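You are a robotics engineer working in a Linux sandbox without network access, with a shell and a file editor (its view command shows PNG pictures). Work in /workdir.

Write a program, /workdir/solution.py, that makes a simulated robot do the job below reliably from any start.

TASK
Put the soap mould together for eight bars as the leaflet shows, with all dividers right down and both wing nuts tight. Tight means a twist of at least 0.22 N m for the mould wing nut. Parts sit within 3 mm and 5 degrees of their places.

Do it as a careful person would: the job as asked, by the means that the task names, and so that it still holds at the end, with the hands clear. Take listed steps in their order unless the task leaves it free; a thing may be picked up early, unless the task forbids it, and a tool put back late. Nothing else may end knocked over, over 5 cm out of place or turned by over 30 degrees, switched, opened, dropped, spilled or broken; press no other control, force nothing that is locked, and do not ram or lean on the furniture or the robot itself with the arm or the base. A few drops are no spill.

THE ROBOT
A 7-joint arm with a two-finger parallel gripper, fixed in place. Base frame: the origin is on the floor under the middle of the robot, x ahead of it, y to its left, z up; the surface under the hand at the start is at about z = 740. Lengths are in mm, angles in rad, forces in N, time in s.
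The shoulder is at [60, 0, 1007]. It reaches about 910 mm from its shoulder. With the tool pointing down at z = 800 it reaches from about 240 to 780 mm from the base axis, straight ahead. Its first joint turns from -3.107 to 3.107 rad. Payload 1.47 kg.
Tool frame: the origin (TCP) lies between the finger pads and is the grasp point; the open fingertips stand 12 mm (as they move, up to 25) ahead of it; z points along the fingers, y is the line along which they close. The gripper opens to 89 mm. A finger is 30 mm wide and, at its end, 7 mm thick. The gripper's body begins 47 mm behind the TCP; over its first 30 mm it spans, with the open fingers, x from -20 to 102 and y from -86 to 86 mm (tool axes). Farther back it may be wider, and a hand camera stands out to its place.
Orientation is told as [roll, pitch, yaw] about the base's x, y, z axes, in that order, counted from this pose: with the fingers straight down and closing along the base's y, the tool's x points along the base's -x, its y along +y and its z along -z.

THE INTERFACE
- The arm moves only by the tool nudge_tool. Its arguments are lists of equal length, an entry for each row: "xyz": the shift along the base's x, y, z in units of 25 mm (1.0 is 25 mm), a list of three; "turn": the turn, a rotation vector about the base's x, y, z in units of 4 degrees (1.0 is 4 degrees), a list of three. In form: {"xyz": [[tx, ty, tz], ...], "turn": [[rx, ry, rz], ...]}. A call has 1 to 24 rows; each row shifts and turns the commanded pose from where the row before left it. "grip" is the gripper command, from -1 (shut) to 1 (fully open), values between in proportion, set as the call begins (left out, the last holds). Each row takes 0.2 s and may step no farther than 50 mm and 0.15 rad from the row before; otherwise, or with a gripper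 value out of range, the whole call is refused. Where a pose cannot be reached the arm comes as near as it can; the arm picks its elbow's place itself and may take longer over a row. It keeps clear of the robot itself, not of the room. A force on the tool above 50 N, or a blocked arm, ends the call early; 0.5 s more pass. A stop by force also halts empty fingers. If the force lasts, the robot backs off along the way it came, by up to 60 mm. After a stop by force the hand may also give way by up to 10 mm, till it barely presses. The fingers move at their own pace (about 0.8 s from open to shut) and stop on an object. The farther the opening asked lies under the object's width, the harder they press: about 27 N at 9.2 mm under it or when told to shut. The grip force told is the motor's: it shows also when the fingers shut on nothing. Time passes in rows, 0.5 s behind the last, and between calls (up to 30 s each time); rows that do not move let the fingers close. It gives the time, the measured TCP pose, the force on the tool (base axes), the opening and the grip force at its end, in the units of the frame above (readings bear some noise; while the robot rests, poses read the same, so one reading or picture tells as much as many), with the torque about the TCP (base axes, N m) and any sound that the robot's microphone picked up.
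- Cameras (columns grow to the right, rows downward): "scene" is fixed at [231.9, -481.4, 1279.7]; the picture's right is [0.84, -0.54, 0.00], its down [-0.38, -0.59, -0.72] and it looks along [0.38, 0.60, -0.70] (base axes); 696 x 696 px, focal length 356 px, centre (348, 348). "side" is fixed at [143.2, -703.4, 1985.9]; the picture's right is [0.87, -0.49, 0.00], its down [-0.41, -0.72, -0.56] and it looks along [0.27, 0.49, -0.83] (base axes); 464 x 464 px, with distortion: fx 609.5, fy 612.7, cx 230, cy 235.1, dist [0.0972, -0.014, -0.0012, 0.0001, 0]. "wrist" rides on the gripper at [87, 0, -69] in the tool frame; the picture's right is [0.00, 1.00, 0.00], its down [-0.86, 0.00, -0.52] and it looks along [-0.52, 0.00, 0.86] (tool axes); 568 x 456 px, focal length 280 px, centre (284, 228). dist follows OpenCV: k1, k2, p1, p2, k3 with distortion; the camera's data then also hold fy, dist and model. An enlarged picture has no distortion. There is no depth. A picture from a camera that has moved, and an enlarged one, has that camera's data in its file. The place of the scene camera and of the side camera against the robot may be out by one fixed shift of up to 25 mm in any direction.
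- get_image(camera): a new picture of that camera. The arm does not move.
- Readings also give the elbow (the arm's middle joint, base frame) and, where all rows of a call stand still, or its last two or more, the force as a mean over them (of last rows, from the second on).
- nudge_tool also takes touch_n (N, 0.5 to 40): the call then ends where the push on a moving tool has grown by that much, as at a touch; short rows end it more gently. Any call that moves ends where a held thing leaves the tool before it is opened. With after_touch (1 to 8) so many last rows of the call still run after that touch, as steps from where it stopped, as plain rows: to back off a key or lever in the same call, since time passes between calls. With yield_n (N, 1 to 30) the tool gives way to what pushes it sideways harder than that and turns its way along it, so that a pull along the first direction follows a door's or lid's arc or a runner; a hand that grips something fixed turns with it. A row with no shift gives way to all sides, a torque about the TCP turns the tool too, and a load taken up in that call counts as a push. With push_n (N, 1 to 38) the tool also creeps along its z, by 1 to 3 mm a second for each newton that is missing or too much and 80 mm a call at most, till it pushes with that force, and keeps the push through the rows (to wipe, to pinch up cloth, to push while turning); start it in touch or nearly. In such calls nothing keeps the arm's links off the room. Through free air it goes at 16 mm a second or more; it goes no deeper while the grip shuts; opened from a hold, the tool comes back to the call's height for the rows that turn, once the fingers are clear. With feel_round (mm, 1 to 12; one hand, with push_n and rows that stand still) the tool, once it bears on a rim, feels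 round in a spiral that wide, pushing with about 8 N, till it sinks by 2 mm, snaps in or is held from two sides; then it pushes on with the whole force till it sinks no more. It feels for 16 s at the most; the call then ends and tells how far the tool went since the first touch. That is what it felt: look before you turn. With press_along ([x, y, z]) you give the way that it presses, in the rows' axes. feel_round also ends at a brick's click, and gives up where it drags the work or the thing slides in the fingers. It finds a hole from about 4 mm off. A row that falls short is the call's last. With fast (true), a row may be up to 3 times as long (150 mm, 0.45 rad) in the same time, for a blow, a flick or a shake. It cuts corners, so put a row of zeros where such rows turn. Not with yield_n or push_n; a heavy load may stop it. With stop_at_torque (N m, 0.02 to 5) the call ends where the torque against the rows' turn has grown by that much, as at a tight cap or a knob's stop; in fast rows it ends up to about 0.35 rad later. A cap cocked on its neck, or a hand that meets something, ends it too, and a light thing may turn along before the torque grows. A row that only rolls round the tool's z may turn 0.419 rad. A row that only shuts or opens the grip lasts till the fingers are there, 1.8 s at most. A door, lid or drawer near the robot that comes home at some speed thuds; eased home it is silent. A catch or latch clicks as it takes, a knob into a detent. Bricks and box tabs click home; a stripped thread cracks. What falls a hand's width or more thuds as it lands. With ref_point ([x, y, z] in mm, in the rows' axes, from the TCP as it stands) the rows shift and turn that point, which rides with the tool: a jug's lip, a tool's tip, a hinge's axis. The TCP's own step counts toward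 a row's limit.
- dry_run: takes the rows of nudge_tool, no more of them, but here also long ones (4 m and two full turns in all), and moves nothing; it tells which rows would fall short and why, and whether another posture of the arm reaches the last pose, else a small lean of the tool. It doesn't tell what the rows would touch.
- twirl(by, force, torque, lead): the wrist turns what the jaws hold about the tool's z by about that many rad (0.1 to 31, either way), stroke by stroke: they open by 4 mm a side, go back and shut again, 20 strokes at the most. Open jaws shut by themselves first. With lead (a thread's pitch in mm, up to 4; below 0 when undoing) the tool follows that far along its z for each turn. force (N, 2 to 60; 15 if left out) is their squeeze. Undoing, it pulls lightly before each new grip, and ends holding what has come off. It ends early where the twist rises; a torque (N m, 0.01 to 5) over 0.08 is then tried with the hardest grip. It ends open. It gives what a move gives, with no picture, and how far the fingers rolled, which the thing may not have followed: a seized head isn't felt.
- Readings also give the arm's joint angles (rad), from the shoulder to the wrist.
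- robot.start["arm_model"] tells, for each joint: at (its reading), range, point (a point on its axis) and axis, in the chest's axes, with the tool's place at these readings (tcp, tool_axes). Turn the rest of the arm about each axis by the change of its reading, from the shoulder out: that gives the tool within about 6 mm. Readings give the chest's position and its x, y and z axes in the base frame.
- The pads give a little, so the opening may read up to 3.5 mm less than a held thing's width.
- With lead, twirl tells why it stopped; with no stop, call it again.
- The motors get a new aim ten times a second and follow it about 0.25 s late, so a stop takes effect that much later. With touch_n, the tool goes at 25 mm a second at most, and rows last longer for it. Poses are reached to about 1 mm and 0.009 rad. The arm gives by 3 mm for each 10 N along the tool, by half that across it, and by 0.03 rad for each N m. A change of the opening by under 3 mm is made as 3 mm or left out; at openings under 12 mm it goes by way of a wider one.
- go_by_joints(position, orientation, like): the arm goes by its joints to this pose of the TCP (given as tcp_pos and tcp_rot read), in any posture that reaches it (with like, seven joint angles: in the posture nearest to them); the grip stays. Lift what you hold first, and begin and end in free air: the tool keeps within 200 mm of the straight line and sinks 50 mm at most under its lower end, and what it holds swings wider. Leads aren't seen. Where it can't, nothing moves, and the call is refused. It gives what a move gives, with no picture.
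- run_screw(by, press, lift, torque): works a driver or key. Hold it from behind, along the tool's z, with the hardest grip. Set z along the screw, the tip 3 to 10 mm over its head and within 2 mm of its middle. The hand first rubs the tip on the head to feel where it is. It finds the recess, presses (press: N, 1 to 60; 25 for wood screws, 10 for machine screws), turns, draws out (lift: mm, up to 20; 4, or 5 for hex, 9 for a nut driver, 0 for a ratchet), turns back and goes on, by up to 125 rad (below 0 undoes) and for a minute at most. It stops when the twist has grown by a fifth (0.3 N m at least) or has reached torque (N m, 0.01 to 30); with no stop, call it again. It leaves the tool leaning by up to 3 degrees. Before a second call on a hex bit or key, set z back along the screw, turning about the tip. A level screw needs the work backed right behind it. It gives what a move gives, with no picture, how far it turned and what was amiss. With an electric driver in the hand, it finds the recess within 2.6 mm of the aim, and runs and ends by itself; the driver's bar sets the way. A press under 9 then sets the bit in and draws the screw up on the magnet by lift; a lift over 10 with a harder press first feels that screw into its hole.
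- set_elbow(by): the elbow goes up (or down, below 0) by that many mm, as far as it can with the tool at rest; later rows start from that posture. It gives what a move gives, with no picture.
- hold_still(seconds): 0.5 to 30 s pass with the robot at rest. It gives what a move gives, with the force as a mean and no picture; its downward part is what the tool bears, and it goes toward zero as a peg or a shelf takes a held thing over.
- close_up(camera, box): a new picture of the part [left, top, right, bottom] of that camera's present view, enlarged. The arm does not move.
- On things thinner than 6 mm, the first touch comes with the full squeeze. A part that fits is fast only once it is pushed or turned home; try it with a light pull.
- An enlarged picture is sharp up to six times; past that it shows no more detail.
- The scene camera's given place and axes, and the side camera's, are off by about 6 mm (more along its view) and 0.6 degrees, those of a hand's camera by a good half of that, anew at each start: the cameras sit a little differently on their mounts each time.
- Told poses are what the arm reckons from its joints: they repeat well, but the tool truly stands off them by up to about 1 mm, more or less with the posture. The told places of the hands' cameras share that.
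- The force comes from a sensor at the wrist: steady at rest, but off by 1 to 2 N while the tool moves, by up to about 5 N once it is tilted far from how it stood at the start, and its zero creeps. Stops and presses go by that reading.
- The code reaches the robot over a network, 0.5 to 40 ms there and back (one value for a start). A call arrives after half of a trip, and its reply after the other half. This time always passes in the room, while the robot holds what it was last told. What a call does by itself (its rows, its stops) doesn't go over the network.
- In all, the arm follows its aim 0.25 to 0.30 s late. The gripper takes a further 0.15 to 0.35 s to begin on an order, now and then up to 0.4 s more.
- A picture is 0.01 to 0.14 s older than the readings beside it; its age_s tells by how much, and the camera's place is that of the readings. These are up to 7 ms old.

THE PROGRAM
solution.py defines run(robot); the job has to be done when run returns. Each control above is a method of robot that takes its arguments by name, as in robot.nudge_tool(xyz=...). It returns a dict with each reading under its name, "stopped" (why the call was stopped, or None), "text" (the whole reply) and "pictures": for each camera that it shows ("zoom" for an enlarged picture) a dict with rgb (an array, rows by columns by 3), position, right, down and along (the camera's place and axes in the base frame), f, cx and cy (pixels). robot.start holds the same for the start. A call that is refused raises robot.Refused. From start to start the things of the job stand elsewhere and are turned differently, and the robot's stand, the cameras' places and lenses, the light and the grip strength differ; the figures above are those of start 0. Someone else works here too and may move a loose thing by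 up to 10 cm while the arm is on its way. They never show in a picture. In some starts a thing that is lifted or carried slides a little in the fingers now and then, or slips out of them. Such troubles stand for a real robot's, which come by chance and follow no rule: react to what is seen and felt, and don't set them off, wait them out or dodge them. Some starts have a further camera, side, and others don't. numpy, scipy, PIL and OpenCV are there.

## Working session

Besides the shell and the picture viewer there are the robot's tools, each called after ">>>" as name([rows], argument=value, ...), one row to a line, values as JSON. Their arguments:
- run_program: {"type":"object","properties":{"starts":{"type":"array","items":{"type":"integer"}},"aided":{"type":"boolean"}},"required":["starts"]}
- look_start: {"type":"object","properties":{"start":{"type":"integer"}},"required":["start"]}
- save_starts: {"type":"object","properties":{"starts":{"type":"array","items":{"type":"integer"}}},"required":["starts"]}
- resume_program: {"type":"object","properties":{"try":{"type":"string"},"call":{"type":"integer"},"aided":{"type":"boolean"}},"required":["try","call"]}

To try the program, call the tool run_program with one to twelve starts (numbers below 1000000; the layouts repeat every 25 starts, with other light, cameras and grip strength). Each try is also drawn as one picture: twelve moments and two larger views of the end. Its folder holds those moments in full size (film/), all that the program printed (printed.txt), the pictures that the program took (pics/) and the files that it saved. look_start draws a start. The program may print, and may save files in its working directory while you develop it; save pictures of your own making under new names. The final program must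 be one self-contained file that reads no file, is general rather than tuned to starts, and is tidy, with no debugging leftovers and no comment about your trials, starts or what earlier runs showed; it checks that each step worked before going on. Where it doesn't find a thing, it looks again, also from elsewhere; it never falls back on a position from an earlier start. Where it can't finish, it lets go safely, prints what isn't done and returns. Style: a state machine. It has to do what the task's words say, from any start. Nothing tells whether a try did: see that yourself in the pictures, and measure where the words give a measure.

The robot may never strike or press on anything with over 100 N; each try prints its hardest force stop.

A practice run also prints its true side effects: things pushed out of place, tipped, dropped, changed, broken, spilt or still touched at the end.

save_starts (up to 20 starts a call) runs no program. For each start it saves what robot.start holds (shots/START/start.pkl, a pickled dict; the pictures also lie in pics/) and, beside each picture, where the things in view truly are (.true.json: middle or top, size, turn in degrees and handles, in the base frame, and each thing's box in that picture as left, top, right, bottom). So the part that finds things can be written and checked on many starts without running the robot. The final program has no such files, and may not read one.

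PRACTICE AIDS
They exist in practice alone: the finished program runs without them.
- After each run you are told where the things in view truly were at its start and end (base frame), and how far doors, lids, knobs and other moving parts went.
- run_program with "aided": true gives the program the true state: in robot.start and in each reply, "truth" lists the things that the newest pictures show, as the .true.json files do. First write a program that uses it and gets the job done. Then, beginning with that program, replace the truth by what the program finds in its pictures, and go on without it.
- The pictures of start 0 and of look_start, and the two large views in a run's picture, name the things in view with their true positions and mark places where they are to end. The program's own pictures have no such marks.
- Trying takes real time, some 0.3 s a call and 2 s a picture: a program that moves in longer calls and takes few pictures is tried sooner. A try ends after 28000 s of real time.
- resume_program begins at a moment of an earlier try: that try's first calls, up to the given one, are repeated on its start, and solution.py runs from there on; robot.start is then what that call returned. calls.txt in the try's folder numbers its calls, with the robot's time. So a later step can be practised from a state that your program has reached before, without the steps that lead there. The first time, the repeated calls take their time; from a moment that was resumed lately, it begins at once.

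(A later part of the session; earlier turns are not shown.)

```bash
cd /workdir && ls && wc -l src/* && grep -n "def start_nut" -A95 src/h_job.py
```

```text
__pycache__
dev
lg
lgs
mk
mont.py
pics
pk.py
runs
shots
show_truth.py
solution.py
src
src_bak1
src_bak2
src_bak3
src_bak4
src_bak5
start0
sv
tmp
   101 src/a_geometry.py
   146 src/b_shapes.py
   284 src/c_fit.py
   180 src/d_find.py
    87 src/d_nut.py
   269 src/e_arm.py
   403 src/f_plan.py
    82 src/f_plan_nut.py
   308 src/g_bench.py
   741 src/h_job.py
  2601 total
670:    def start_nut(self):
671-        """Turns the nut under a light push until the thread has it."""
672-        arm, nut = self.arm, self.nut
673-        for _ in range(3):
674-            axis = apply(arm.tool, nut.pose[:3, 3])
675-            self.twist(axis, arm.heading(arm.tool) + 110 * DEG, push_n=4)
676-            arm.rest()
677-            arm.aim = arm.tool.copy()
678-            if not arm.line(shift(z=3) @ arm.aim, step=0.6, touch_n=4):
679-                self.leave_on_thread()
680-                return self.screw
681-            self.twist(axis, arm.heading(arm.tool) - 110 * DEG)
682-            arm.lower(8, 3, step=0.8)
683-        raise Trouble("the wing nut does not take the thread")
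684-
685-    def leave_on_thread(self):
686-        arm, nut = self.arm, self.nut
687-        nut.pose, nut.held, arm.holding = arm.tool @ nut.pose, False, False
688-        self.axis = nut.pose[:3, 3].copy()
689-
690-    def regrip(self):
691-        """Opens wide enough to pass the wings, goes back half a turn and takes the hub again."""
692-        arm = self.arm
693-        arm.grip(WING_SPAN + 10)
694-        level = apply(self.base.pose @ self.seat.pose, (0, 0, 2.5 + fingertip_reach(2 * HUB_RADIUS)))[2]
695-        arm.line(pose(np.r_[self.axis[:2], level], tool_axes(arm.bearing(self.axis) + arm.heading(arm.tool))))
696-        self.twist(self.axis, -math.pi, 0.35)
697-        arm.grip(0)
698-        if abs(arm.opening - 2 * HUB_RADIUS) > 4:
699-            if arm.opening < HUB_RADIUS:
700-                self.axis = None
701-                self.loose.remove(self.nut)
702-            raise Trouble("the fingers have not closed on the wing nut")
703-
704-    def rejoin_nut(self):
705-        """Comes back over a nut that is on its thread, with the hand turned anew."""
706-        arm = self.arm
707-        self.go(pose(self.axis + (0, 0, 60), tool_axes(arm.bearing(self.axis) - 60 * DEG - 20 * DEG * (self.effort % 3))))
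708-        self.sight_mould()
709-        self.axis = apply(self.base.pose, self.seat.pose[:3, 3])
710-        return self.screw
711-
712-    def screw(self):
713-        """Runs the nut down by half turns until the twist grows."""
714-        arm = self.arm
715-        for _ in range(24):
716-            self.regrip()
717-            before = arm.force
718-            if not self.twist(self.axis, math.pi, stop_at_torque=0.12):
719-                return self.tighten
720-            self.axis[:2] += np.clip(0.06 * (arm.force - before)[:2], -0.4, 0.4)
721-        raise Trouble("the wing nut does not come down")
722-
723-    def tighten(self):
724-        arm, twists = self.arm, [0.0] * 3
725-        for _ in range(60):
726-            if arm.heading(arm.tool) < -115 * DEG:
727-                self.regrip()
728-            self.twist(self.axis, 3 * DEG)
729-            twists.append(arm.torque[2])
730-            if np.mean(twists[-4:]) > TIGHT:
731-                break
732-        else:
733-            raise Trouble("the wing nut does not get tight")
734-        self.settle_in(self.nut, self.seat, flat_pose(*apply(self.base.pose, self.seat.pose[:3, 3]), yaw_of(arm.tool)))
735-        self.axis = None
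736-        self.let_go(WING_SPAN + 10)
737-        return self.choose
738-
739-
740-def run(robot):
741-    Job(robot).run()
```

```bash
cd /workdir && cat src/h_job.py | sed -n 1,380p
```

```text
# ---------------------------------------------------------------- the job

PATIENCE, SETBACK_EFFORT = 400, 5
LONGEST_HAUL = 36.0
RELEASE_HEIGHT = 16.0
CARRY_MARGIN = 22.0
ACROSS_TRIES = (0, 0.7, -0.7, 0, 1.3, -1.3, 0.4, -0.4, 1.9, -1.9)
HOLE_TRIES = [(0, 0)] + [(radius * math.cos(angle), radius * math.sin(angle))
                         for radius, count in ((1.1, 6), (2.1, 9)) for angle in np.arange(count) * 2 * math.pi / count]
JAM_TRIES = ((0, 0), (0, 0), (0.8, 0), (-0.8, 0), (0, 0.7), (0, -0.7), (1.6, 0), (-1.6, 0))
OUTLINE_BIAS = 0.4  # a held nut's outline puts it this much too far from the camera's side
TIGHT = 0.34


class Job(Bench):
    """A state machine: each state is a method that gives the next state, or None at the end."""

    def __init__(self, robot):
        super().__init__(robot)
        self.plan = self.offset = self.scene = None
        self.nut = self.seat = self.nut_grasp = self.axis = None
        self.hauled = self.mould_checked = False
        self.misses, self.rests_used = [], []
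        self.effort = 0

    def run(self):
        """Steps through the states; gives up where much effort has brought no further part into the mould."""
        state, most_placed = self.survey, 0
        while state:
            try:
                state = state()
            except Exception as trouble:  # whatever has gone wrong, the hand has to be freed
                self.count_setback(trouble)
                state = self.break_out if state == self.recover else self.recover
            self.effort += 1
            if len(self.placed) > most_placed:
                self.effort, self.rests_used, most_placed = 0, [], len(self.placed)
            if state and self.effort > PATIENCE:
                state = self.give_up()

    def count_setback(self, reason):
        print("Setback:", reason)
        self.effort += SETBACK_EFFORT

    # -- getting to know the table

    def survey(self):
        arm = self.arm
        arm.grip(FULL_OPENING)
        arm.unwind(SURVEY_SPOTS[0][0] * DEG)
        views = self.scan_table()
        frame = self.find_base(views)
        if frame is None:
            raise Trouble("the base of the mould is not to be seen")
        self.base, middle = Body(BASE, frame), frame[:3, 3]
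        turned = [self.view_from(pose(np.r_[middle[:2], 935], tool_axes(arm.bearing(middle) + turn)))
                  for turn in (math.pi / 2, -math.pi / 2)]
        if not self.calibrate(views + turned):
            self.base = None
            raise Trouble("the pictures of the base do not agree")
        self.find_parts(views)
        return self.choose

    def choose(self):
        """Picks the next step of the leaflet and the part for it."""
        empty = [seat for seat in self.seats if not seat.part]
        if not empty:
            return self.finish
        shape, intruder = empty[0].shape, next((part for part in self.loose if self.lies_on_mould(part)), None)
        if intruder and intruder.shape is not shape:
            return self.shift_part(intruder)
        in_the_way = [seat for seat in self.seats[self.seats.index(empty[0]):] if seat.part and seat.shape is not shape]
        if in_the_way:
            return self.undo(in_the_way[-1])
        seats = [seat for seat in empty if seat.shape is shape]
        if shape in (SIDE, NUT) and len(seats) == 2 and not self.hauled and self.haulage() is not None:
            return self.haul
        parts = [intruder] if intruder else [part for part in self.loose if part.shape is shape]
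        if not parts:
            return self.search
        if shape is NUT:
            self.nut, self.seat = parts[0], seats[0]
            return self.study_nut
        self.plan = plan_seating(self.arm, self.base, parts, seats, self.things, self.misses)
        return self.approach if self.plan else self.shift_part(parts[0])

    def lies_on_mould(self, part):
        """Whether a loose board is in the way of the parts that are still to go in."""
        room = box(-STUD_X - 14, STUD_X + 14, -GROOVE_Y - 12, GROOVE_Y + 12, 2, 200)[None]
        return part.shape is not NUT and separation(part.frame, part.shape.solids, self.base.pose, room) < 0

    def shift_part(self, part):
        """Sets about moving a part to a better place: in the fingers or, where they keep missing it, by sliding it."""
        seats = [seat for seat in self.seats if seat.shape is part.shape and not seat.part]
        self.plan = len(self.misses) < 2 and plan_shifting(self.arm, self.base, part, seats, self.things,
                                                           self.misses, self.rests_used)
        return self.approach if self.plan else self.make_room(part)

    def studs(self):
        """The tips of the studs, the one nearer to the shoulder first."""
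        tips = apply(self.base.pose, [(x, 0, STUD_HEIGHT) for x in (-STUD_X, STUD_X)])
        return sorted(tips, key=lambda tip: norm(tip - self.arm.shoulder))

    def haulage(self):
        """The shift of the mould that brings its far stud well within reach; None if needless or blocked."""
        near, far = self.studs()
        spare = self.arm.spare_reach(pose(far + 35 * EZ, tool_axes(0)))
        way = unit(near - far) * min(38 - spare, LONGEST_HAUL)
        room = clearance(shift(*way) @ self.base.pose, BASE.solids, self.others(self.base, *self.placed))
        return way if spare < 22 and room > 3 else None

    def haul(self):
        """Draws the mould a little nearer by the tip of its near stud."""
        arm, way = self.arm, self.haulage()
        self.hauled = True
        self.set_fingers(30)
        tool = pose(self.studs()[0] + (fingertip_reach(6) - 8) * EZ, tool_axes(math.atan2(-way[1], -way[0])))
        self.go(shift(z=25) @ tool)
        if arm.line(tool, step=3, touch_n=4):
            arm.grip(0)
            if arm.opening > 3:
                arm.line(shift(*way) @ tool, step=3, touch_n=25)
                self.base.pose = shift(*(arm.tool - tool)[:2, 3]) @ self.base.pose
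        self.let_go(30)
        self.take_stock(self.scan_round(self.base.pose[:3, 3]))
        return self.choose

    def undo(self, seat):
        """Takes a part out again, because one that has to go in before it has come out of its seat."""
        if seat.shape is NUT:
            return self.give_up
        part = self.unseat(seat)
        self.plan = plan_shifting(self.arm, self.base, part, [seat], self.things)
        return self.approach if self.plan else self.give_up

    # -- boards

    def approach(self):
        """Brings the hand in front of the part and makes sure that it is still there."""
        part, grasp = self.plan.part, self.plan.grasp
        part.pose = expected = part.pose @ grasp.symmetry
        self.set_fingers(grasp.opening)
        self.go_to_take(part.pose @ grasp.closing @ shift(z=-STANDOFF))
        starts = [expected]
        if part.shape in (SIDE, END) and abs(expected[2, 2]) > 0.95:
            starts.append(expected @ turned_over(part.shape, EZ))
        match = self.sight_loose([self.arm.look()], part, starts, (4, 2.5, 1.5, 0.8))
        if match.seen > 30 and not match.convincing:
            part.pose = expected
            return self.lose(part)
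        distance, angle = gap(expected @ grasp.closing, part.pose @ grasp.closing)
        return self.take if distance < 8 and angle < 5 * DEG else self.choose

    def take(self):
        arm, part, grasp = self.arm, self.plan.part, self.plan.grasp
        target = part.pose @ grasp.closing
        self.misses.append(target)
        arm.line(target @ shift(z=-36), step=15)
        if not arm.line(target @ shift(z=1.5 * (grasp.depth < 4)), step=4, touch_n=5) and gap(arm.tool, target)[0] > 2.5:
            raise Trouble("the fingers met something beside the " + part.shape.name)
        arm.grip(0)
        if abs(arm.opening - grasp.width + 0.8) > 3:
            raise Trouble("the fingers have not closed on the " + part.shape.name)
        off = change_between(target, arm.tool) * (1, 0, 1, 0, 1, 0)
        part.pose, part.held, arm.holding = inv(nudged(grasp.holding, off)), True, True
        if not arm.line(shift(z=25) @ arm.aim, step=6, touch_n=15):
            raise Trouble("the %s is stuck" % part.shape.name)
        self.misses.clear()
        return self.carry if self.plan.seat else self.put_down

    def home(self):
        """Where the held part is to end: between the grooves that take it, as they really stand."""
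        seat = self.plan.seat
        goal, holders = seat.pose, {END: SIDE, CROSS_DIVIDER: SIDE, LONG_DIVIDER: END}.get(seat.shape)
        if holders:
            ends = [apply(inv(goal) @ holder.part.pose, (apply(inv(holder.pose), goal[:3, 3])[0], 2, 0))
                    for holder in self.seats if holder.shape is holders]
            left, right = sorted(ends, key=lambda end: end[0])
            goal = goal @ flat_pose(0, (left[1] + right[1]) / 2, 0, math.atan2(*(right - left)[1::-1]))
        return self.base.pose @ goal

    def poised(self, heights, along=0.0, across=(0.0, 0.0)):
        """The tool's pose that holds the part's two lower corners, the far one first, so high over the seat's mouth."""
        part = self.plan.part
        length, _, height = part.shape.size
        far = -math.copysign(1, inv(part.pose)[0, 3])
        turn = far * np.array([0, heights[1] - heights[0], across[0] - across[1]]) / length
        offset = pose((far * along, np.mean(across), self.plan.seat.entry + np.mean(heights)), rot(turn))
        return self.home() @ shift(z=-height) @ offset @ shift(z=height) @ inv(part.pose)

    def carry(self):
        """Brings the part over its seat, clear of the studs, and checks both in pictures."""
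        part = self.plan.part
        rise = STUD_HEIGHT + 10 - (0 if part.shape is SIDE else WALL_HEIGHT)
        self.go(self.poised((rise, rise)), CARRY_MARGIN)
        if part.shape.colour != "wood":
            along = inv(part.pose)[0, 3]
            belied = self.sight_load().belied
            part.pose = part.pose @ shift(inv(part.pose)[0, 3] - along)
            if belied and self.plan.regrips < 2 or self.has_slid():
                return self.reset_grip
        if self.mould_in_doubt():
            return self.find_mould
        return self.thread_bar if part.shape is BAR else self.touch_off

    def mould_in_doubt(self):
        """Looks at the mould; right after it has been looked at from all sides, one poor picture does not count."""
        checked, self.mould_checked = self.mould_checked, False
        return not self.mould_stands() and not checked

    def has_slid(self):
        distance, angle = gap(inv(self.plan.part.pose), self.plan.grasp.holding)
        return distance > 8 or angle > 4 * DEG

    def reset_grip(self):
        """Stands a part that may have slid on the table to take it anew; a divider stays between the fingers for that."""
        arm, part, grasp = self.arm, self.plan.part, self.plan.grasp
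        self.count_setback("the %s has to be gripped anew" % part.shape.name)
        self.plan.regrips += 1
        target, hang = plan_standing(arm, part.shape, grasp, self.things), 0.4 * part.shape.size[0]
        part.pose = inv(grasp.holding)
        self.go(shift(z=hang) @ target, hang)
        arm.line(shift(z=-3) @ target, step=2.5, touch_n=8)
        if part.shape not in DIVIDERS:
            part.pose, part.held = target @ part.pose, False
            self.let_go(grasp.opening)
            return self.inspect
        arm.holding = False
        arm.grip(grasp.width + 8)
        arm.line(target, step=3, touch_n=6)
        arm.holding = True
        arm.grip(0)
        arm.line(shift(z=20) @ target, step=6)
        starts = [part.pose @ shift(along) for along in (0, -4, 4, -8, 8, -13, 13, -19, 19)]
        if self.eye.best_fit([arm.look()], part, starts, slack(3, 0.1, 0.3, 0.1, 0.15, 0.1), self.things,
                             (3, 1.5, 0.8)).share > 0.8:
            along = shift(inv(part.pose)[0, 3] - grasp.holding[0, 3])
            self.plan.grasp = replace(grasp, closing=along @ grasp.closing, holding=along @ grasp.holding)
        part.pose = inv(self.plan.grasp.holding)
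        return self.carry

    def touch_off(self):
        """Presses the board's lower edge down beside its groove, which levels it and tells its height."""
        arm, part, seat = self.arm, self.plan.part, self.plan.seat
        aside = (math.copysign(0.4 * part.shape.size[1] + 4, inv(seat.pose)[1, 3]),) * 2
        for _ in range(3):
            if not arm.line(self.poised((20, 20), 0, aside), self.poised((14, 14), 0, aside), step=4, touch_n=3):
                break
            arm.line(self.poised((5, 5), 0, aside), step=2.5, touch_n=3)
            arm.line(self.poised((-4, -4), 0, aside), step=1, touch_n=6)
            excess = arm.press() - self.poised((0, 0))[2, 3]
            level = pose(arm.tool[:3, 3], self.home()[:3, :3])
            tilt = rot_vector((inv(level) @ arm.tool @ part.pose)[:3, :3]) * EY
            part.pose = inv(arm.tool) @ shift(z=-excess) @ level @ spin(-tilt) @ inv(level) @ arm.tool @ part.pose
            if self.has_slid():
                break
            arm.line(self.poised((3.5, 3.5), 0, aside), step=3)
            if abs(excess) < 2.5:
                arm.line(self.poised((3.5, 3.5)), step=3)
                self.sight_mould()
                return self.enter
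        arm.line(shift(z=30) @ arm.aim, step=6)
        return self.reset_grip

    def dip(self, start, stop, onward, lean):
        """Swings a corner down from one pose to the next and moves it onward; tells whether it is in its groove.

        A corner that misses lands on the groove's edge, or it pushes a loose side outwards by more than `lean`.
        """
        arm = self.arm
        arm.line(start, step=2, turn=0.01)
        if arm.follow([blend(start, stop, share) for share in np.linspace(0.1, 1, 10)], touch_n=2.5, stop_at_torque=0.14):
            arm.line(onward, step=0.6, touch_n=3)
            if self.plan.part.shape not in (END, CROSS_DIVIDER) or self.sides_stand(lean):
                return True
            arm.line(stop, step=1)
        arm.line(start, step=1)
        return False

    def enter(self):
        """Sets the far corner into its groove, moves it to the groove's end and then lowers the near corner."""
        arm, shape = self.arm, self.plan.part.shape
        back, forth = {SIDE: (-3, 5), LONG_DIVIDER: (-1.4, 2.4)}.get(shape, (-1.8, 2))
        for far in ACROSS_TRIES:
            start, stop, ahead = (self.poised((height, 2.5), along, (far, far))
                                  for height, along in ((2.5, back), (-3, back), (-3, forth)))
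            if self.dip(start, stop, ahead, 4):
                break
        else:
            raise Trouble("the %s does not find its groove" % shape.name)
        along = forth - gap(arm.aim, ahead)[0]
        home = along - 0.6 if shape is SIDE and along < forth - 0.1 else 0
        for near in ACROSS_TRIES:
            across = far, 0.6 * far + near
            if self.dip(self.poised((-3, 2.5), along, across), self.poised((-3, -3), along, across),
                        self.poised((-3, -3), home, across), 2.5):
                self.offset = home, 0.7 * np.array(across)
                return self.sink
        raise Trouble("the %s does not find its second groove" % shape.name)

    def thread_bar(self):
        """Finds the stud with the bar's hole."""
        arm = self.arm
        if not arm.line(self.poised((4, 4)), step=4, touch_n=3):
            raise Trouble("the clamp bar touched the stud too early")
        self.sight_mould()
        for along, across in HOLE_TRIES:
            arm.line(self.poised((2, 2), along, (across, across)))
            if arm.line(self.poised((-4, -4), along, (across, across)), step=0.9, touch_n=3):
                self.offset = 0.7 * along, 0.7 * np.array([across, across])
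                return self.sink
            arm.line(self.poised((2, 2), along, (across, across)))
        raise Trouble("the clamp bar does not find its stud")

    def sink(self):
        """Lowers the part, easing it past whatever it catches on, and lets go.

        A board between the loose sides is let go a little above its place: held fast, it would lever them over.
        """
        arm, part, seat = self.arm, self.plan.part, self.plan.seat
        along, across = self.offset
        height = (0 if part.shape in (SIDE, BAR) else RELEASE_HEIGHT) - seat.entry
        for ahead, aside in JAM_TRIES:
            goal = self.poised((height, height), along + ahead, across + aside)
            arm.line(shift(z=arm.aim[2, 3] - goal[2, 3]) @ goal, step=0.8, touch_n=6)
            if not arm.line(shift(z=-3) @ goal, step=2, touch_n=5):
                arm.press()
            excess = arm.tool[2, 3] - goal[2, 3]
            if excess < 4:
                break
            arm.line(shift(z=3.5) @ arm.aim)
        self.settle_in(part, seat, self.home())
        self.let_go(self.plan.grasp.opening)
        return self.choose if part.shape in (SIDE, BAR) and abs(excess) < 1.5 else self.press_home

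    def settle_in(self, part, seat, frame):
        part.pose, part.held, part.carrier, seat.part = inv(self.base.pose) @ frame, False, self.base, part
        self.loose.remove(part)

    def let_go(self, opening):
        arm = self.arm
        arm.holding = False
        arm.line(pose(np.r_[arm.aim[:2, 3], arm.tool[2, 3]], arm.aim[:3, :3]))
        arm.grip(opening)
        arm.line(*(arm.eased(arm.polar(arm.aim @ shift(z=-back)), least) for back, least in ((20, 2), (STANDOFF, 8))), step=10)

    def press_home(self):
        """Presses on the part's top with the fingertips and feels whether it is right down."""
        arm, part, seat = self.arm, self.plan.part, self.plan.seat
        level, heights = apply(self.base.pose, seat.pose[:3, 3])[2], []
        arm.line(shift(z=seat.entry / 2) @ arm.aim)
        arm.grip(0)
        upright = pose(axes=tool_axes(arm.bearing(arm.aim[:3, 3]) + arm.heading(arm.aim)))
        leans = [blend(upright, arm.aim, share)[:3, :3] for share in np.linspace(0, 1.2, 7)]
        for share in (-0.3, 0.3):
            spot = np.r_[apply(part.frame, (share * part.shape.size[0], 0, 0))[:2], level]
            tools = [fingertips_on(spot, axes) for axes in leans]
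            for tool in [tool for tool in tools if strain(arm, tool, seat.entry + 6) < math.inf][:1]:
                arm.line(shift(z=seat.entry + 6) @ tool, step=8, touch_n=4)
                for step in (3, 1.5):
                    arm.line(shift(z=-5) @ tool, step=step, touch_n=6)
                heights.append(arm.tool[2, 3] - tool[2, 3])
                arm.line(shift(z=seat.entry + 6) @ tool, step=10)
        if heights and max(np.abs(heights)) < 2.2:
            return self.choose if self.mould_stands() else self.find_mould
        self.count_setback("%s is not right down" % seat.name)
        self.unseat(seat)
        part.pose = shift(z=np.mean(heights or [0])) @ part.pose
        return self.inspect

    def unseat(self, seat):
        part, seat.part = seat.part, None
        part.pose, part.carrier = part.frame, None
        self.loose.append(part)
        return part

    def put_down(self):
        """Sets the part down where it can be taken in a better way; in a slot it is then leant against the pegs."""
        arm, part, rest = self.arm, self.plan.part, self.plan.rest
        self.sight_load()
```

```bash
cd /workdir && cat src/h_job.py | sed -n 380,670p
```

```text
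        self.sight_load()
        self.go(shift(z=28) @ rest[0] @ inv(part.pose))
        self.sight_load()
        for aside in (0, 3, -3, 6, -6):
            way = [shift(*aside * rest[0][:3, 1] * (1, 1, 0)) @ frame @ inv(part.pose) for frame in rest]
            arm.line(shift(z=26) @ way[0], step=3)
            if arm.line(shift(z=5) @ way[0], step=2, touch_n=2.5):
                arm.lower(12, 2, step=0.7)
            excess = arm.tool[2, 3] - way[0][2, 3]
            if len(rest) == 1 or excess < 9:
                break
            arm.line(shift(z=12) @ arm.aim, step=3)
        if len(rest) > 1:
            arm.follow([shift(z=excess + 1) @ tool for tool in way[:-2]], touch_n=2)
        part.pose, part.held = rest[-1], False
        self.rests_used.append(part.middle)
        self.let_go(self.plan.grasp.width + 14)
        return self.inspect

    def inspect(self):
        """Looks from two sides at a part that has been set down."""
        arm, part = self.arm, self.plan.part
        self.set_fingers(FULL_OPENING)
        top, turn = apply(part.pose, corners(part.shape.bounds))[:, 2].max(), rot(EZ * arm.bearing(part.middle))
        views = [self.view_from(self.overhead(part.middle + turn @ (-20, aside, 0), top + 190)) for aside in (-70, 70)]
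        return self.choose if self.refit(views, part, (6, 4, 2.5, 1.5, 1)).convincing else self.lose(part)

    # -- setbacks

    def lose(self, part, why="is not where it was"):
        """Forgets a loose part that is not where it was thought to be, and has it looked for round that place."""
        self.count_setback("a %s %s" % (part.shape.name, why))
        self.scene = self.arm.tool[:3, 3] if part.held else part.middle
        self.loose.remove(part)
        return self.search

    def make_room(self, part):
        self.rests_used.append(part.middle)
        self.plan, self.misses = plan_sliding(self.arm, part, self.things, self.rests_used), []
        return self.slide if self.plan else self.lose(part, "cannot be taken as it seems to lie")

    def slide(self):
        """Presses the fingertips on a part that lies too near to other things and slides it into the open."""
        arm, part = self.arm, self.plan.part
        self.count_setback("a %s has no room round it for the fingers" % part.shape.name)
        self.set_fingers(0)
        self.go(shift(z=20) @ self.plan.tool, 5)
        if arm.lower(32, 3, step=1.5):
            arm.line(shift(z=-3) @ arm.aim, step=1)
            start = arm.tool
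            arm.line(*(shift(*step) @ arm.aim for step in self.plan.way), step=4.5, touch_n=12)
            part.pose = shift(*(arm.tool - start)[:2, 3]) @ part.pose
        arm.line(shift(z=50) @ arm.aim, step=6)
        return self.choose if part.shape is NUT else self.inspect

    def take_stock(self, views):
        """Checks the known things against the views; follows a mould that has moved and forgets parts that are gone."""
        base = self.base
        matches = self.sight_mould(views)
        whole = self.mould_match(matches)
        if whole.seen > 150 and whole.share < 0.55 and not matches[base].convincing:
            frame = self.find_base(views)
            if frame is not None:
                base.pose = min((frame, frame @ HALF_TURN), key=lambda option: gap(option, base.pose)[1])
                matches = self.sight_mould(views)
        for seat in self.seats:
            if seat.part in self.unsecured and matches[seat.part].belied and matches[seat.part].seen > 100:
                seat.part = None
        for part in self.loose[:]:
            if not part.held and part.shape is not NUT:
                before = part.pose
                match = self.sight_loose(views, part, [before], (3, 1.5, 1))
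                if match.belied:
                    self.loose.remove(part)
                elif not match.convincing or gap(before, part.pose)[0] < 3:
                    part.pose = before

    def lacking(self):
        """The shapes of the parts that are neither in the mould nor known to lie anywhere."""
        shapes = [seat.shape for seat in self.seats if not seat.part]
        for part in self.loose:
            shapes.remove(part.shape)
        return shapes

    def gather(self, views, area):
        """Takes stock and looks for every part that is lacking; one that turns up in its seat counts as placed."""
        self.take_stock(views)
        for shape in self.lacking():
            part = self.find_stray(views, shape, area)
            if part:
                self.loose.append(part)
                for seat, turn in itertools.product(self.seats, symmetries(shape)):
                    distance, angle = gap(shift(z=-1) @ self.base.pose @ seat.pose, part.frame @ turn)
                    if seat.shape is shape is not NUT and not seat.part and distance < 3 and angle < 4 * DEG:
                        self.settle_in(part, seat, part.frame @ turn)

    def search(self):
        """Looks round the place of a setback and, if a part is still lacking, all over the table."""
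        self.set_fingers(FULL_OPENING)
        place, self.scene = self.scene, None
        if place is not None:
            self.gather(self.scan_round(place), (place[:2] - 230, place[:2] + 230))
        for mirrored in (False, True):
            if self.lacking():
                self.gather(self.scan_table(mirrored), WORK_AREA)
        if self.lacking():
            self.count_setback("not to be found: " + ", ".join(shape.name for shape in self.lacking()))
            self.scene, self.effort = self.base.pose[:3, 3], self.effort + PATIENCE // 4
        return self.choose

    def find_mould(self):
        """Looks at the mould from all sides; a part in the hand is set down if an earlier one has come out."""
        self.count_setback("the mould does not look as it did")
        load, place = self.load, self.base.pose[:3, 3]
        self.gather(self.scan_round(place, 1130), (place[:2] - 300, place[:2] + 300))
        if not load:
            return self.choose
        if next(seat for seat in self.seats if not seat.part).shape is load.shape:
            self.mould_checked = True
            return self.carry_nut if load.shape is NUT else self.carry
        return self.put_nut_down if load.shape is NUT else self.find_rest

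    def find_rest(self):
        """Finds a way to leave the board that is in the hand."""
        seats = [seat for seat in self.seats if seat.shape is self.load.shape and not seat.part]
        self.plan = plan_shifting(self.arm, self.base, self.load, seats, self.things, held=self.plan.grasp)
        return self.put_down if self.plan else self.lay_down

    def lay_down(self):
        """Lowers the load onto the most open spot of the table, however it is held, and lets it go there."""
        arm, load = self.arm, self.load
        spot = free_spots(arm, self.things, 1)[0]
        tool = pose(spot, tool_axes(arm.bearing(spot)))
        self.go(shift(z=30) @ resting(tool @ load.pose, load.shape, TABLE_Z) @ inv(load.pose))
        arm.lower(60, 3, step=2)
        self.scene = spot
        self.loose.remove(load)
        self.let_go(arm.opening + 20)
        return self.search

    def recover(self):
        """Frees the hand after a setback and picks the job up again."""
        arm, load = self.arm, self.load
        held, arm.holding = arm.holding, False
        arm.rest()
        if load and held and arm.opening > 1.2:
            arm.holding = True
            if arm.line(arm.eased(arm.polar(shift(z=60) @ arm.aim)), step=4, touch_n=8):
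                if load.shape is NUT:
                    return self.put_nut_down
                return self.reset_grip if self.plan.seat else self.find_rest
            if load.shape is NUT and min(norm(apply(arm.tool, load.pose[:3, 3]) - tip) for tip in self.studs()) < 15:
                self.leave_on_thread()
        self.scene = arm.tool[:3, 3]
        if self.load:
            self.loose.remove(load)
        self.let_go(WING_SPAN + 10 if self.axis is not None else arm.opening + 8)
        arm.ease_joints()
        if self.axis is not None:
            return self.rejoin_nut
        return self.search if self.base else self.survey

    def break_out(self):
        """Changes the arm's posture where the hand cannot be led out of the one that it is in."""
        arm = self.arm
        if not arm.unwind(arm.bearing(arm.tool[:3, 3])):
            arm.swing_over()
        return self.recover

    def give_up(self):
        """Sets down what the hand holds, takes the hand clear and tells what is not done."""
        print("Not done:", ", ".join(seat.name for seat in self.seats if not seat.part))
        try:
            if self.load:
                self.lay_down()
            self.let_go(WING_SPAN + 20)
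        except Exception as trouble:
            print("The hand may not be clear:", trouble)

    def finish(self):
        """Takes the hand clear and has a last look."""
        self.go(self.overhead(self.base.pose[:3, 3], 1100))
        print("The mould is together." if self.mould_stands() else "The mould does not look as the leaflet shows it.")

    # -- the wing nuts

    def study_nut(self):
        """Looks closely at how the nut rests, from above and from where the hand will take it."""
        arm, nut = self.arm, self.nut
        expected, level = nut.middle, Relief(self.others(nut)).under(nut.middle)
        self.set_fingers(50)
        self.go(self.overhead(expected, level + 200))
        views = [self.close_view(nut, 90)]
        share = self.outline(views).search(nut, level)
        if share > 0.3 and norm((nut.middle - expected)[:2]) > 20:
            return self.study_nut
        if share < 0.6:
            return self.lose(nut)
        grasp = len(self.misses) < 3 and plan_nut_grasp(arm, nut, self.things, self.misses)
        if grasp:
            self.go_to_take(shift(z=40) @ grasp.tool)
            views.append(self.close_view(nut))
            outline = self.outline(views)
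            if outline.fit(nut, slack(3, 3, 3, 10, 10, 10), level) < 0.88 and outline.search(nut, level) < 0.7:
                return self.lose(nut)
            grasp = plan_nut_grasp(arm, nut, self.things, self.misses, grasp.tool)
        self.nut_grasp = grasp
        return self.take_nut if grasp else self.make_room(nut)

    def take_nut(self):
        """Takes the nut with the fingertips right down on what it lies on."""
        arm, nut, grasp = self.arm, self.nut, self.nut_grasp
        self.misses.append(grasp.tool)
        arm.grip(grasp.opening)
        self.go(shift(z=24) @ grasp.tool, 3)
        if arm.lower(21, 5, step=3):
            raise Trouble("the fingers met something beside the wing nut")
        arm.settle(shift(z=2) @ grasp.tool, 0.4)
        if arm.lower(4.5, 3, step=0.5):
            nut.pose = shift(z=arm.tool[2, 3] - grasp.tool[2, 3]) @ nut.pose
            arm.line(shift(z=1.2) @ arm.aim)
        arm.grip(0)
        if abs(arm.opening - grasp.width + 0.5) > 2.5:
            raise Trouble("the fingers have not closed on the wing nut")
        nut.pose, nut.held, arm.holding = inv(arm.tool) @ nut.pose, True, True
        if not arm.line(shift(z=30) @ arm.aim, step=6, touch_n=15):
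            raise Trouble("the wing nut is stuck")
        self.misses.clear()
        if grasp.for_screwing:
            nut.pose = shift(z=apply(nut.pose, NUT_PIECES[0])[:, 2].max()) @ spin(EX * math.pi)
            return self.carry_nut
        self.sight_nut(slack(2, 2, 2, 8, 8, 8))
        return self.put_nut_down

    def put_nut_down(self):
        arm, nut = self.arm, self.nut
        target = plan_nut_rest(arm, nut, self.things)
        if target is None:
            return self.lay_down
        self.go(shift(z=14) @ target)
        self.sight_nut(slack(2, 2, 2, 8, 8, 8))
        if not arm.lower(apply(arm.aim @ nut.pose, np.concatenate(NUT_PIECES))[:, 2].min() - TABLE_Z - 4, 4, step=3):
            arm.lower(7, 3, step=0.6)
        nut.pose, nut.held, arm.holding = arm.tool @ nut.pose, False, False
        arm.grip(arm.opening + 14)
        arm.line(shift(z=50) @ arm.aim, step=10)
        return self.choose

    def sight_nut(self, freedom):
        """Fits the held nut to a picture; a poor fit leaves its pose as it was."""
        nut, before = self.nut, self.nut.pose
        if self.outline([self.close_view(nut)]).fit(nut, freedom) < 0.8:
            nut.pose = before

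    def stud_hold(self, heading, height, offset=(0, 0)):
        """The tool's pose that holds the nut upright, this high over the tip of the stud."""
        top = apply(self.base.pose @ self.seat.pose, (*offset, self.seat.entry + height))
        axes = tool_axes(self.arm.bearing(top) + heading)
        return pose(top - axes @ self.nut.pose[:3, 3], axes)

    def carry_nut(self):
        """Sets the nut on the tip of its stud. A picture tells where it is between the pads, and touch how deep."""
        arm, nut, heading = self.arm, self.nut, 110 * DEG
        self.go(self.stud_hold(heading, 8))
        if self.mould_in_doubt():
            return self.find_mould
        self.sight_nut(slack(2, 0.1, 0.02, 0.3, 5, 3))
        nut.pose = shift(OUTLINE_BIAS) @ nut.pose
        if nut.pose[2, 2] > -math.cos(7 * DEG) or nut.pose[2, 3] > fingertip_reach(2 * HUB_RADIUS) + 6:
            raise Trouble("the wing nut is badly held")
        height = 8
        for offset in HOLE_TRIES:
            arm.line(self.stud_hold(heading, height, offset))
            arm.lower(height + 7, 3, step=0.8)
            excess = arm.tool[2, 3] - self.stud_hold(heading, 0)[2, 3]
            if excess < -2.6:
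                return self.start_nut
            height = max(excess, 0) + 2
            arm.line(self.stud_hold(heading, height, offset))
            if excess > 1.5:
                nut.pose = shift(-excess, 0, excess) @ nut.pose
                return self.carry_nut
        raise Trouble("the wing nut does not find its stud")

    def twist(self, axis, angle, step=0.2, **options):
        """Turns the hand round the stud, clockwise from above for an angle above zero."""
        count = math.ceil(abs(angle) / step)
        return self.arm.follow([shift(*axis) @ spin(-EZ * angle * (k + 1) / count) @ shift(*-axis) @ self.arm.aim
                                for k in range(count)], **options)

    def start_nut(self):
```

```bash
cd /workdir && cat src/e_arm.py
```

```text
# ---------------------------------------------------------------- the arm

DOWN = np.diag([-1.0, 1.0, -1.0])
FULL_OPENING = 88.8
CAMERA_TILT = 31.1 * DEG
LEAST_BEND, MOST_TWIST, EASY_STRETCH = 0.15, 2.95, 220.0


def tool_axes(yaw, pitch=0.0, roll=0.0):
    """Fingers down with the camera's side towards `yaw`; a positive pitch swings the fingertips that way."""
    return rot(EZ * (yaw + math.pi)) @ DOWN @ rot(EY * pitch) @ rot(EX * roll)


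class Trouble(Exception):
    """A step did not go as planned."""


class Arm:
    """Moves the tool along rows and keeps the newest readings."""

    def __init__(self, robot):
        self.robot = robot
        self.holding, self.out_of_reach = False, []
        self.read(robot.start)
        self.aim = self.tool.copy()
        model = robot.start["arm_model"]
        chest = np.array(robot.start["chest position"], float)
        self.zero, self.limits = np.array(model["at"]), np.array(model["range"])
        self.pivots, self.hinges = np.array(model["point"]) + chest, unit(model["axis"])
        self.zero_tool = pose(np.array(model["tcp"]) + chest,
                              Rotation.from_matrix(np.array(model["tool_axes"]).T).as_matrix())
        self.shoulder, elbow, wrist = self.pivots[[1, 3, 5]]
        self.upper_arm, self.forearm = norm(elbow - self.shoulder), norm(wrist - elbow)
        self.forearm_kink = math.acos(abs(unit(wrist - elbow) @ self.hinges[4]))
        in_tool = apply(inv(self.zero_tool), wrist)
        self.wrist_back, self.wrist_aside = -in_tool[2], norm(in_tool[:2])

    def read(self, reply):
        self.tool = pose(reply["tcp_pos"], Rotation.from_euler("xyz", reply["tcp_rot"]).as_matrix() @ DOWN)
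        self.opening, self.joints = reply["opening"], np.array(reply["joint angles"])
        self.force, self.torque = np.array(reply["force"]), np.array(reply["wrist_torque"])
        self.text, self.stopped = reply["text"], reply["stopped"]

    # -- what the arm can do; these take one pose or a stack of poses

    def to_wrist(self, tool):
        return tool[..., :3, 3] - self.wrist_back * tool[..., :3, 2] - self.shoulder

    def stretch(self, tool):
        """The distance that upper arm and forearm have to span."""
        fingers, to_wrist = tool[..., :3, 2], self.to_wrist(tool)
        return np.hypot(dot(to_wrist, fingers), norm(np.cross(to_wrist, fingers)) - self.wrist_aside)

    def spare_reach(self, tool):
        """By how much the arm is short of being stretched, or of being folded up, at this pose."""
        stretch, to_wrist = self.stretch(tool), self.to_wrist(tool)
        to_camera = tool[..., :2, :] @ np.r_[HAND_BOXES[4].mean(axis=0), 1] - self.shoulder[:2]
        return np.min([self.upper_arm + self.forearm - stretch, stretch - 140, norm(to_wrist[..., :2]) - 160,
                       norm(to_camera) - 150], axis=0)

    def bearing(self, point):
        return np.arctan2(point[..., 1] - self.shoulder[1], point[..., 0] - self.shoulder[0])

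    def heading(self, tool):
        """The hand's turn against the arm: 0 with the camera on the outer side; the wrist cannot pass pi."""
        yaw = np.arctan2(tool[..., 1, 0] + tool[..., 0, 1], tool[..., 0, 0] - tool[..., 1, 1])
        return wrap(yaw - self.bearing(tool[..., :3, 3]))

    def wrist(self, tool):
        """With the elbow up: how far the wrist is from straightening or bending back, and its last joint's turn."""
        (across, closing, fingers), to_wrist = np.moveaxis(tool[..., :3, :3], -1, 0), self.to_wrist(tool)
        out = unit(to_wrist * (1, 1, 0))
        to_wrist = to_wrist - self.wrist_aside * unit(out - dot(out, fingers)[..., None] * fingers)
        out, distance = unit(to_wrist * (1, 1, 0)), norm(to_wrist)
        cosine = (self.forearm ** 2 + distance ** 2 - self.upper_arm ** 2) / (2 * self.forearm * distance)
        slope = np.arcsin(to_wrist[..., 2] / distance) - np.arccos(np.clip(cosine, -1, 1)) - self.forearm_kink
        forearm, under = (np.cos(angle)[..., None] * out + np.sin(angle)[..., None] * EZ
                          for angle in (slope, slope - math.pi / 2))
        heading, twist = self.heading(tool), np.arctan2(dot(forearm, closing), dot(forearm, across))
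        return dot(fingers, under) + 0.8 * np.abs(dot(fingers, np.cross(EZ, out))), heading + wrap(twist - heading)

    def forward(self, joints):
        frame, pivots, hinges = np.eye(4), [], []
        for pivot, hinge, angle in zip(self.pivots, self.hinges, joints - self.zero):
            pivots.append(apply(frame, pivot))
            hinges.append(frame[:3, :3] @ hinge)
            frame = frame @ shift(*pivot) @ spin(hinge * angle) @ shift(*-pivot)
        return frame @ self.zero_tool, np.array(pivots), np.array(hinges)

    def easy_posture(self, tool):
        """Joint angles for the pose, with the elbow up over the line from shoulder to hand."""
        joints = np.array([self.bearing(tool[:3, 3]), 0.1, 0, 1.9, 0, 1.2, -self.heading(tool)])
        freedom = np.array([1, 1, 0.15, 1, 1, 1, 1])
        for _ in range(60):
            reached, pivots, hinges = self.forward(joints)
            error = np.r_[tool[:3, 3] - reached[:3, 3], 300 * rot_vector(tool[:3, :3] @ reached[:3, :3].T)]
            if norm(error) < 0.5:
                break
            slope = np.r_[np.cross(hinges, reached[:3, 3] - pivots).T, 300 * hinges.T] * freedom
            step = freedom * (slope.T @ np.linalg.solve(slope @ slope.T + 50 * np.eye(6), error))
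            joints = np.clip(joints + step * min(1, 0.4 / np.abs(step).max()), *self.limits.T)
        return joints

    # -- moving

    @staticmethod
    def rows(start, poses):
        """The steps from pose to pose. The robot rounds each shift to 0.1 mm, so the poses are put on that grid."""
        frames = np.array([start] + poses)
        turns = rot_vector(frames[1:, :3, :3] @ np.swapaxes(frames[:-1, :3, :3], 1, 2))
        return {"xyz": (np.diff(frames[:, :3, 3].round(1), axis=0) / 25).tolist(), "turn": (turns / (4 * DEG)).tolist()}

    def follow(self, poses, **options):
        """Sends one row for each pose. Gives False where the way was ended early."""
        for first in range(0, len(poses), 24):
            way = [self.aim] + poses[first:first + 24]
            rows = self.rows(way[0], way[1:])
            self.read(self.robot.nudge_tool(**rows, **options))
            self.aim = way[-1].copy()
            distance, angle = gap(self.aim, self.tool)
            if "out of reach" in self.text and (distance > 2.5 or angle > 0.03):
                self.aim = self.tool.copy()
                self.out_of_reach.append(poses[-1])
                raise Trouble("the arm falls short of a pose")
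            if self.stopped and "on the row's line" in self.stopped:
                row = int(re.search(r"row (\d+)", self.stopped)[1]) - 1
                along = unit(rows["xyz"][row])
                self.aim = shift(*along * (along @ (self.tool - way[row])[:3, 3])) @ way[row]
            elif self.stopped:
                self.aim = self.tool.copy()
            if self.holding and (self.opening < 1.2 or "left the tool" in (self.stopped or "")):
                self.holding = False
                raise Trouble("the part has left the fingers")
            if self.stopped:
                return False
        return True

    def between(self, start, target, step=40.0, turn=0.12):
        distance, angle = gap(start, target)
        count = max(1, math.ceil(max(distance / step, angle / turn)))
        return [blend(start, target, (k + 1) / count) for k in range(count)]

    def line(self, *targets, step=40.0, turn=0.12, **options):
        poses = []
        for start, target in zip((self.aim,) + targets, targets):
            poses += self.between(start, target, step, turn)
        return self.follow(poses, **options)

    def polar(self, tool):
        """Bearing, distance and height of a pose, the hand's heading and its lean."""
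        bearing, heading = self.bearing(tool[:3, 3]), self.heading(tool)
        lean = rot_vector(tool_axes(bearing + heading).T @ tool[:3, :3])
        return np.r_[bearing, norm(tool[:2, 3] - self.shoulder[:2]), tool[2, 3], heading, lean]

    def from_polar(self, values):
        bearing, distance, height, heading = values[:4]
        position = self.shoulder[:2] + distance * np.array([math.cos(bearing), math.sin(bearing)])
        return pose(np.r_[position, height], tool_axes(bearing + heading) @ rot(values[4:]))

    def eased(self, values, spare=8):
        """The pose of these polar values, drawn in and leaning less as far as the arm's reach and its wrist ask."""
        values = values.copy()
        for _ in range(150):
            tool = self.from_polar(values)
            bend, twist = self.wrist(tool)
            if self.spare_reach(tool) < spare:
                values = max((values + step * np.eye(7)[1] for step in (-2, 2)),
                             key=lambda option: self.spare_reach(self.from_polar(option)))
            elif (bend < LEAST_BEND or abs(twist) > MOST_TWIST) and norm(values[4:]) > 0.02:
                values[4:] *= 0.95
            else:
                break
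        return tool

    def route(self, target, height, distances):
        """A way up to the height, round the shoulder within these distances, and out again to over the target."""
        first, last = self.polar(self.aim), self.polar(target)
        first[2], last[2] = max(first[2], height), max(last[2], height)
        stations = [first, last]
        if abs(first[0] - last[0]) > 0.15 or abs(first[3] - last[3]) > 0.3:
            stations[1:1] = first.copy(), last.copy()
            for station in stations[1:3]:
                station[1] = np.clip(station[1], *distances)
        way = [first]
        for start, stop in zip(stations, stations[1:]):
            count = math.ceil(np.max(np.abs(stop - start) / (0.07, 40, 40, 0.12, 0.1, 0.1, 0.1)))
            way += [start + (stop - start) * (k + 1) / count for k in range(count)]
        return [self.eased(values) for values in way]

    def travel(self, way, target):
        if not self.line(*way, step=48, turn=0.145):
            raise Trouble("the way was blocked: " + self.stopped)
        if abs(self.joints[2]) > 0.3 and target[2, 2] < -0.8:
            self.raise_elbow()
        if not self.line(target, step=20):
            raise Trouble("the way down was blocked: " + self.stopped)
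        distance, angle = gap(target, self.tool)
        if distance > 0.9 or angle > 0.012:
            self.aim = pose(blend(target, self.tool, 0.6)[:3, 3], (self.tool if angle > 0.012 else target)[:3, :3])
            self.line(target)

    def settle(self, target, tolerance=0.4):
        """Goes to the pose and takes out what the readings show to be left over, sideways."""
        aim = target
        for _ in range(3):
            self.line(aim)
            error = target[:3, 3] - self.tool[:3, 3]
            if norm(error[:2]) < tolerance:
                break
            aim = shift(*np.clip(0.6 * error, -0.5, 0.5)) @ aim

    def lower(self, depth, force, step=1.0):
        """Goes straight down until it touches with this force; tells whether it did."""
        return not self.line(shift(z=-depth) @ self.aim, step=step, touch_n=force)

    def press(self):
        """Bears down on what it has just touched; gives the height at which that holds it."""
        self.line(shift(z=-2) @ self.aim, step=1)
        return self.tool[2, 3]

    def unwind(self, bearing):
        """Rises and goes by the joints into the easy posture at this bearing; tells whether there was a way."""
        height = 1130 if self.holding else 1080
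        self.strive(self.eased(self.polar(shift(z=max(0.0, height - 20 - self.aim[2, 3])) @ self.aim), 20))
        target = self.from_polar(np.array([bearing, 420, height, 0, 0, 0, 0]))
        orientation = Rotation.from_matrix(target[:3, :3] @ DOWN).as_euler("xyz")
        try:
            self.read(self.robot.go_by_joints(position=target[:3, 3].tolist(), orientation=orientation.tolist(),
                                              like=self.easy_posture(target).tolist()))
        except self.robot.Refused:
            return False
        self.aim = self.tool.copy() if self.stopped else target
        return True

    def ease_joints(self):
        """Unwinds an arm whose elbow has swung far aside or whose wrist has turned over; tells whether it did."""
        wound = np.any(np.abs(self.joints[[2, 4, 6]]) > (1.25, 2.2, 3)) or self.joints[5] < 0
        return wound and self.unwind(self.bearing(self.tool[:3, 3]))

    def swing_over(self):
        """Takes the elbow across the shoulder, which eases a first joint that is at its end."""
        bearing, distance, height, heading = self.polar(self.aim)[:4]
        self.strive(self.from_polar(np.array([bearing, 300 if distance > 420 else 600, max(height, 1100), heading, 0, 0, 0])))
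        self.raise_elbow()

    def raise_elbow(self):
        self.read(self.robot.set_elbow(by=100))
        self.aim = self.tool.copy()

    def strive(self, target):
        """Goes as far towards the pose as the arm can."""
        self.read(self.robot.nudge_tool(**self.rows(self.aim, self.between(self.aim, target)[:24])))
        self.aim = self.tool.copy()

    def grip(self, opening):
        self.follow([self.aim], grip=float(np.clip(2 * opening / FULL_OPENING - 1, -1, 1)))

    def rest(self, seconds=0.5):
        self.read(self.robot.hold_still(seconds=seconds))

    def look(self, window=None):
        """A picture of the wrist camera, or an enlarged one of a window of it."""
        if window is None:
            picture = self.robot.get_image(camera="wrist")["pictures"]["wrist"]
        else:
            picture = self.robot.close_up(camera="wrist", box=[int(edge) for edge in window])["pictures"]["zoom"]
        return View(picture, self.tool.copy(), self.opening)
```

```bash
cd /workdir && ls runs/043* | head -30; cat lg; grep -n "start_nut" -A8 runs/043*/*136*/log.txt | cut -c1-190 | head -70
```

```text
runs/043_start126:
calls.txt
ck_104_choose.pkl
ck_114_carry.pkl
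ck_149_choose.pkl
ck_157_carry.pkl
ck_192_choose.pkl
ck_202_carry.pkl
ck_236_choose.pkl
ck_245_carry.pkl
ck_280_choose.pkl
ck_288_carry.pkl
ck_330_choose.pkl
ck_339_carry.pkl
ck_374_choose.pkl
ck_37_choose.pkl
ck_383_carry.pkl
ck_398_choose.pkl
ck_408_carry.pkl
ck_423_choose.pkl
ck_423_study_nut.pkl
ck_451_choose.pkl
ck_451_study_nut.pkl
ck_469_carry_nut.pkl
ck_46_carry.pkl
ck_483_screw.pkl
ck_560_choose.pkl
ck_560_study_nut.pkl
ck_577_carry_nut.pkl
ck_586_screw.pkl
#!/bin/sh
# lg RUN [from-pattern] : compact log
sed -e 's/stopped in row \([0-9]*\): the force on the tool changed.*/TOUCH\1/' -e "s/{'touch_n': /{t/" -e 's/  */ /g' -e 's/\[ /[/g' -e 's/ \]/]/g' -e 's/-0\. /0 /g' -e 's/ 0\. / 0 /g' $1/log.txt | cut -c1-${W:-260}grep: runs/043*/*136*/log.txt: No such file or directory
```

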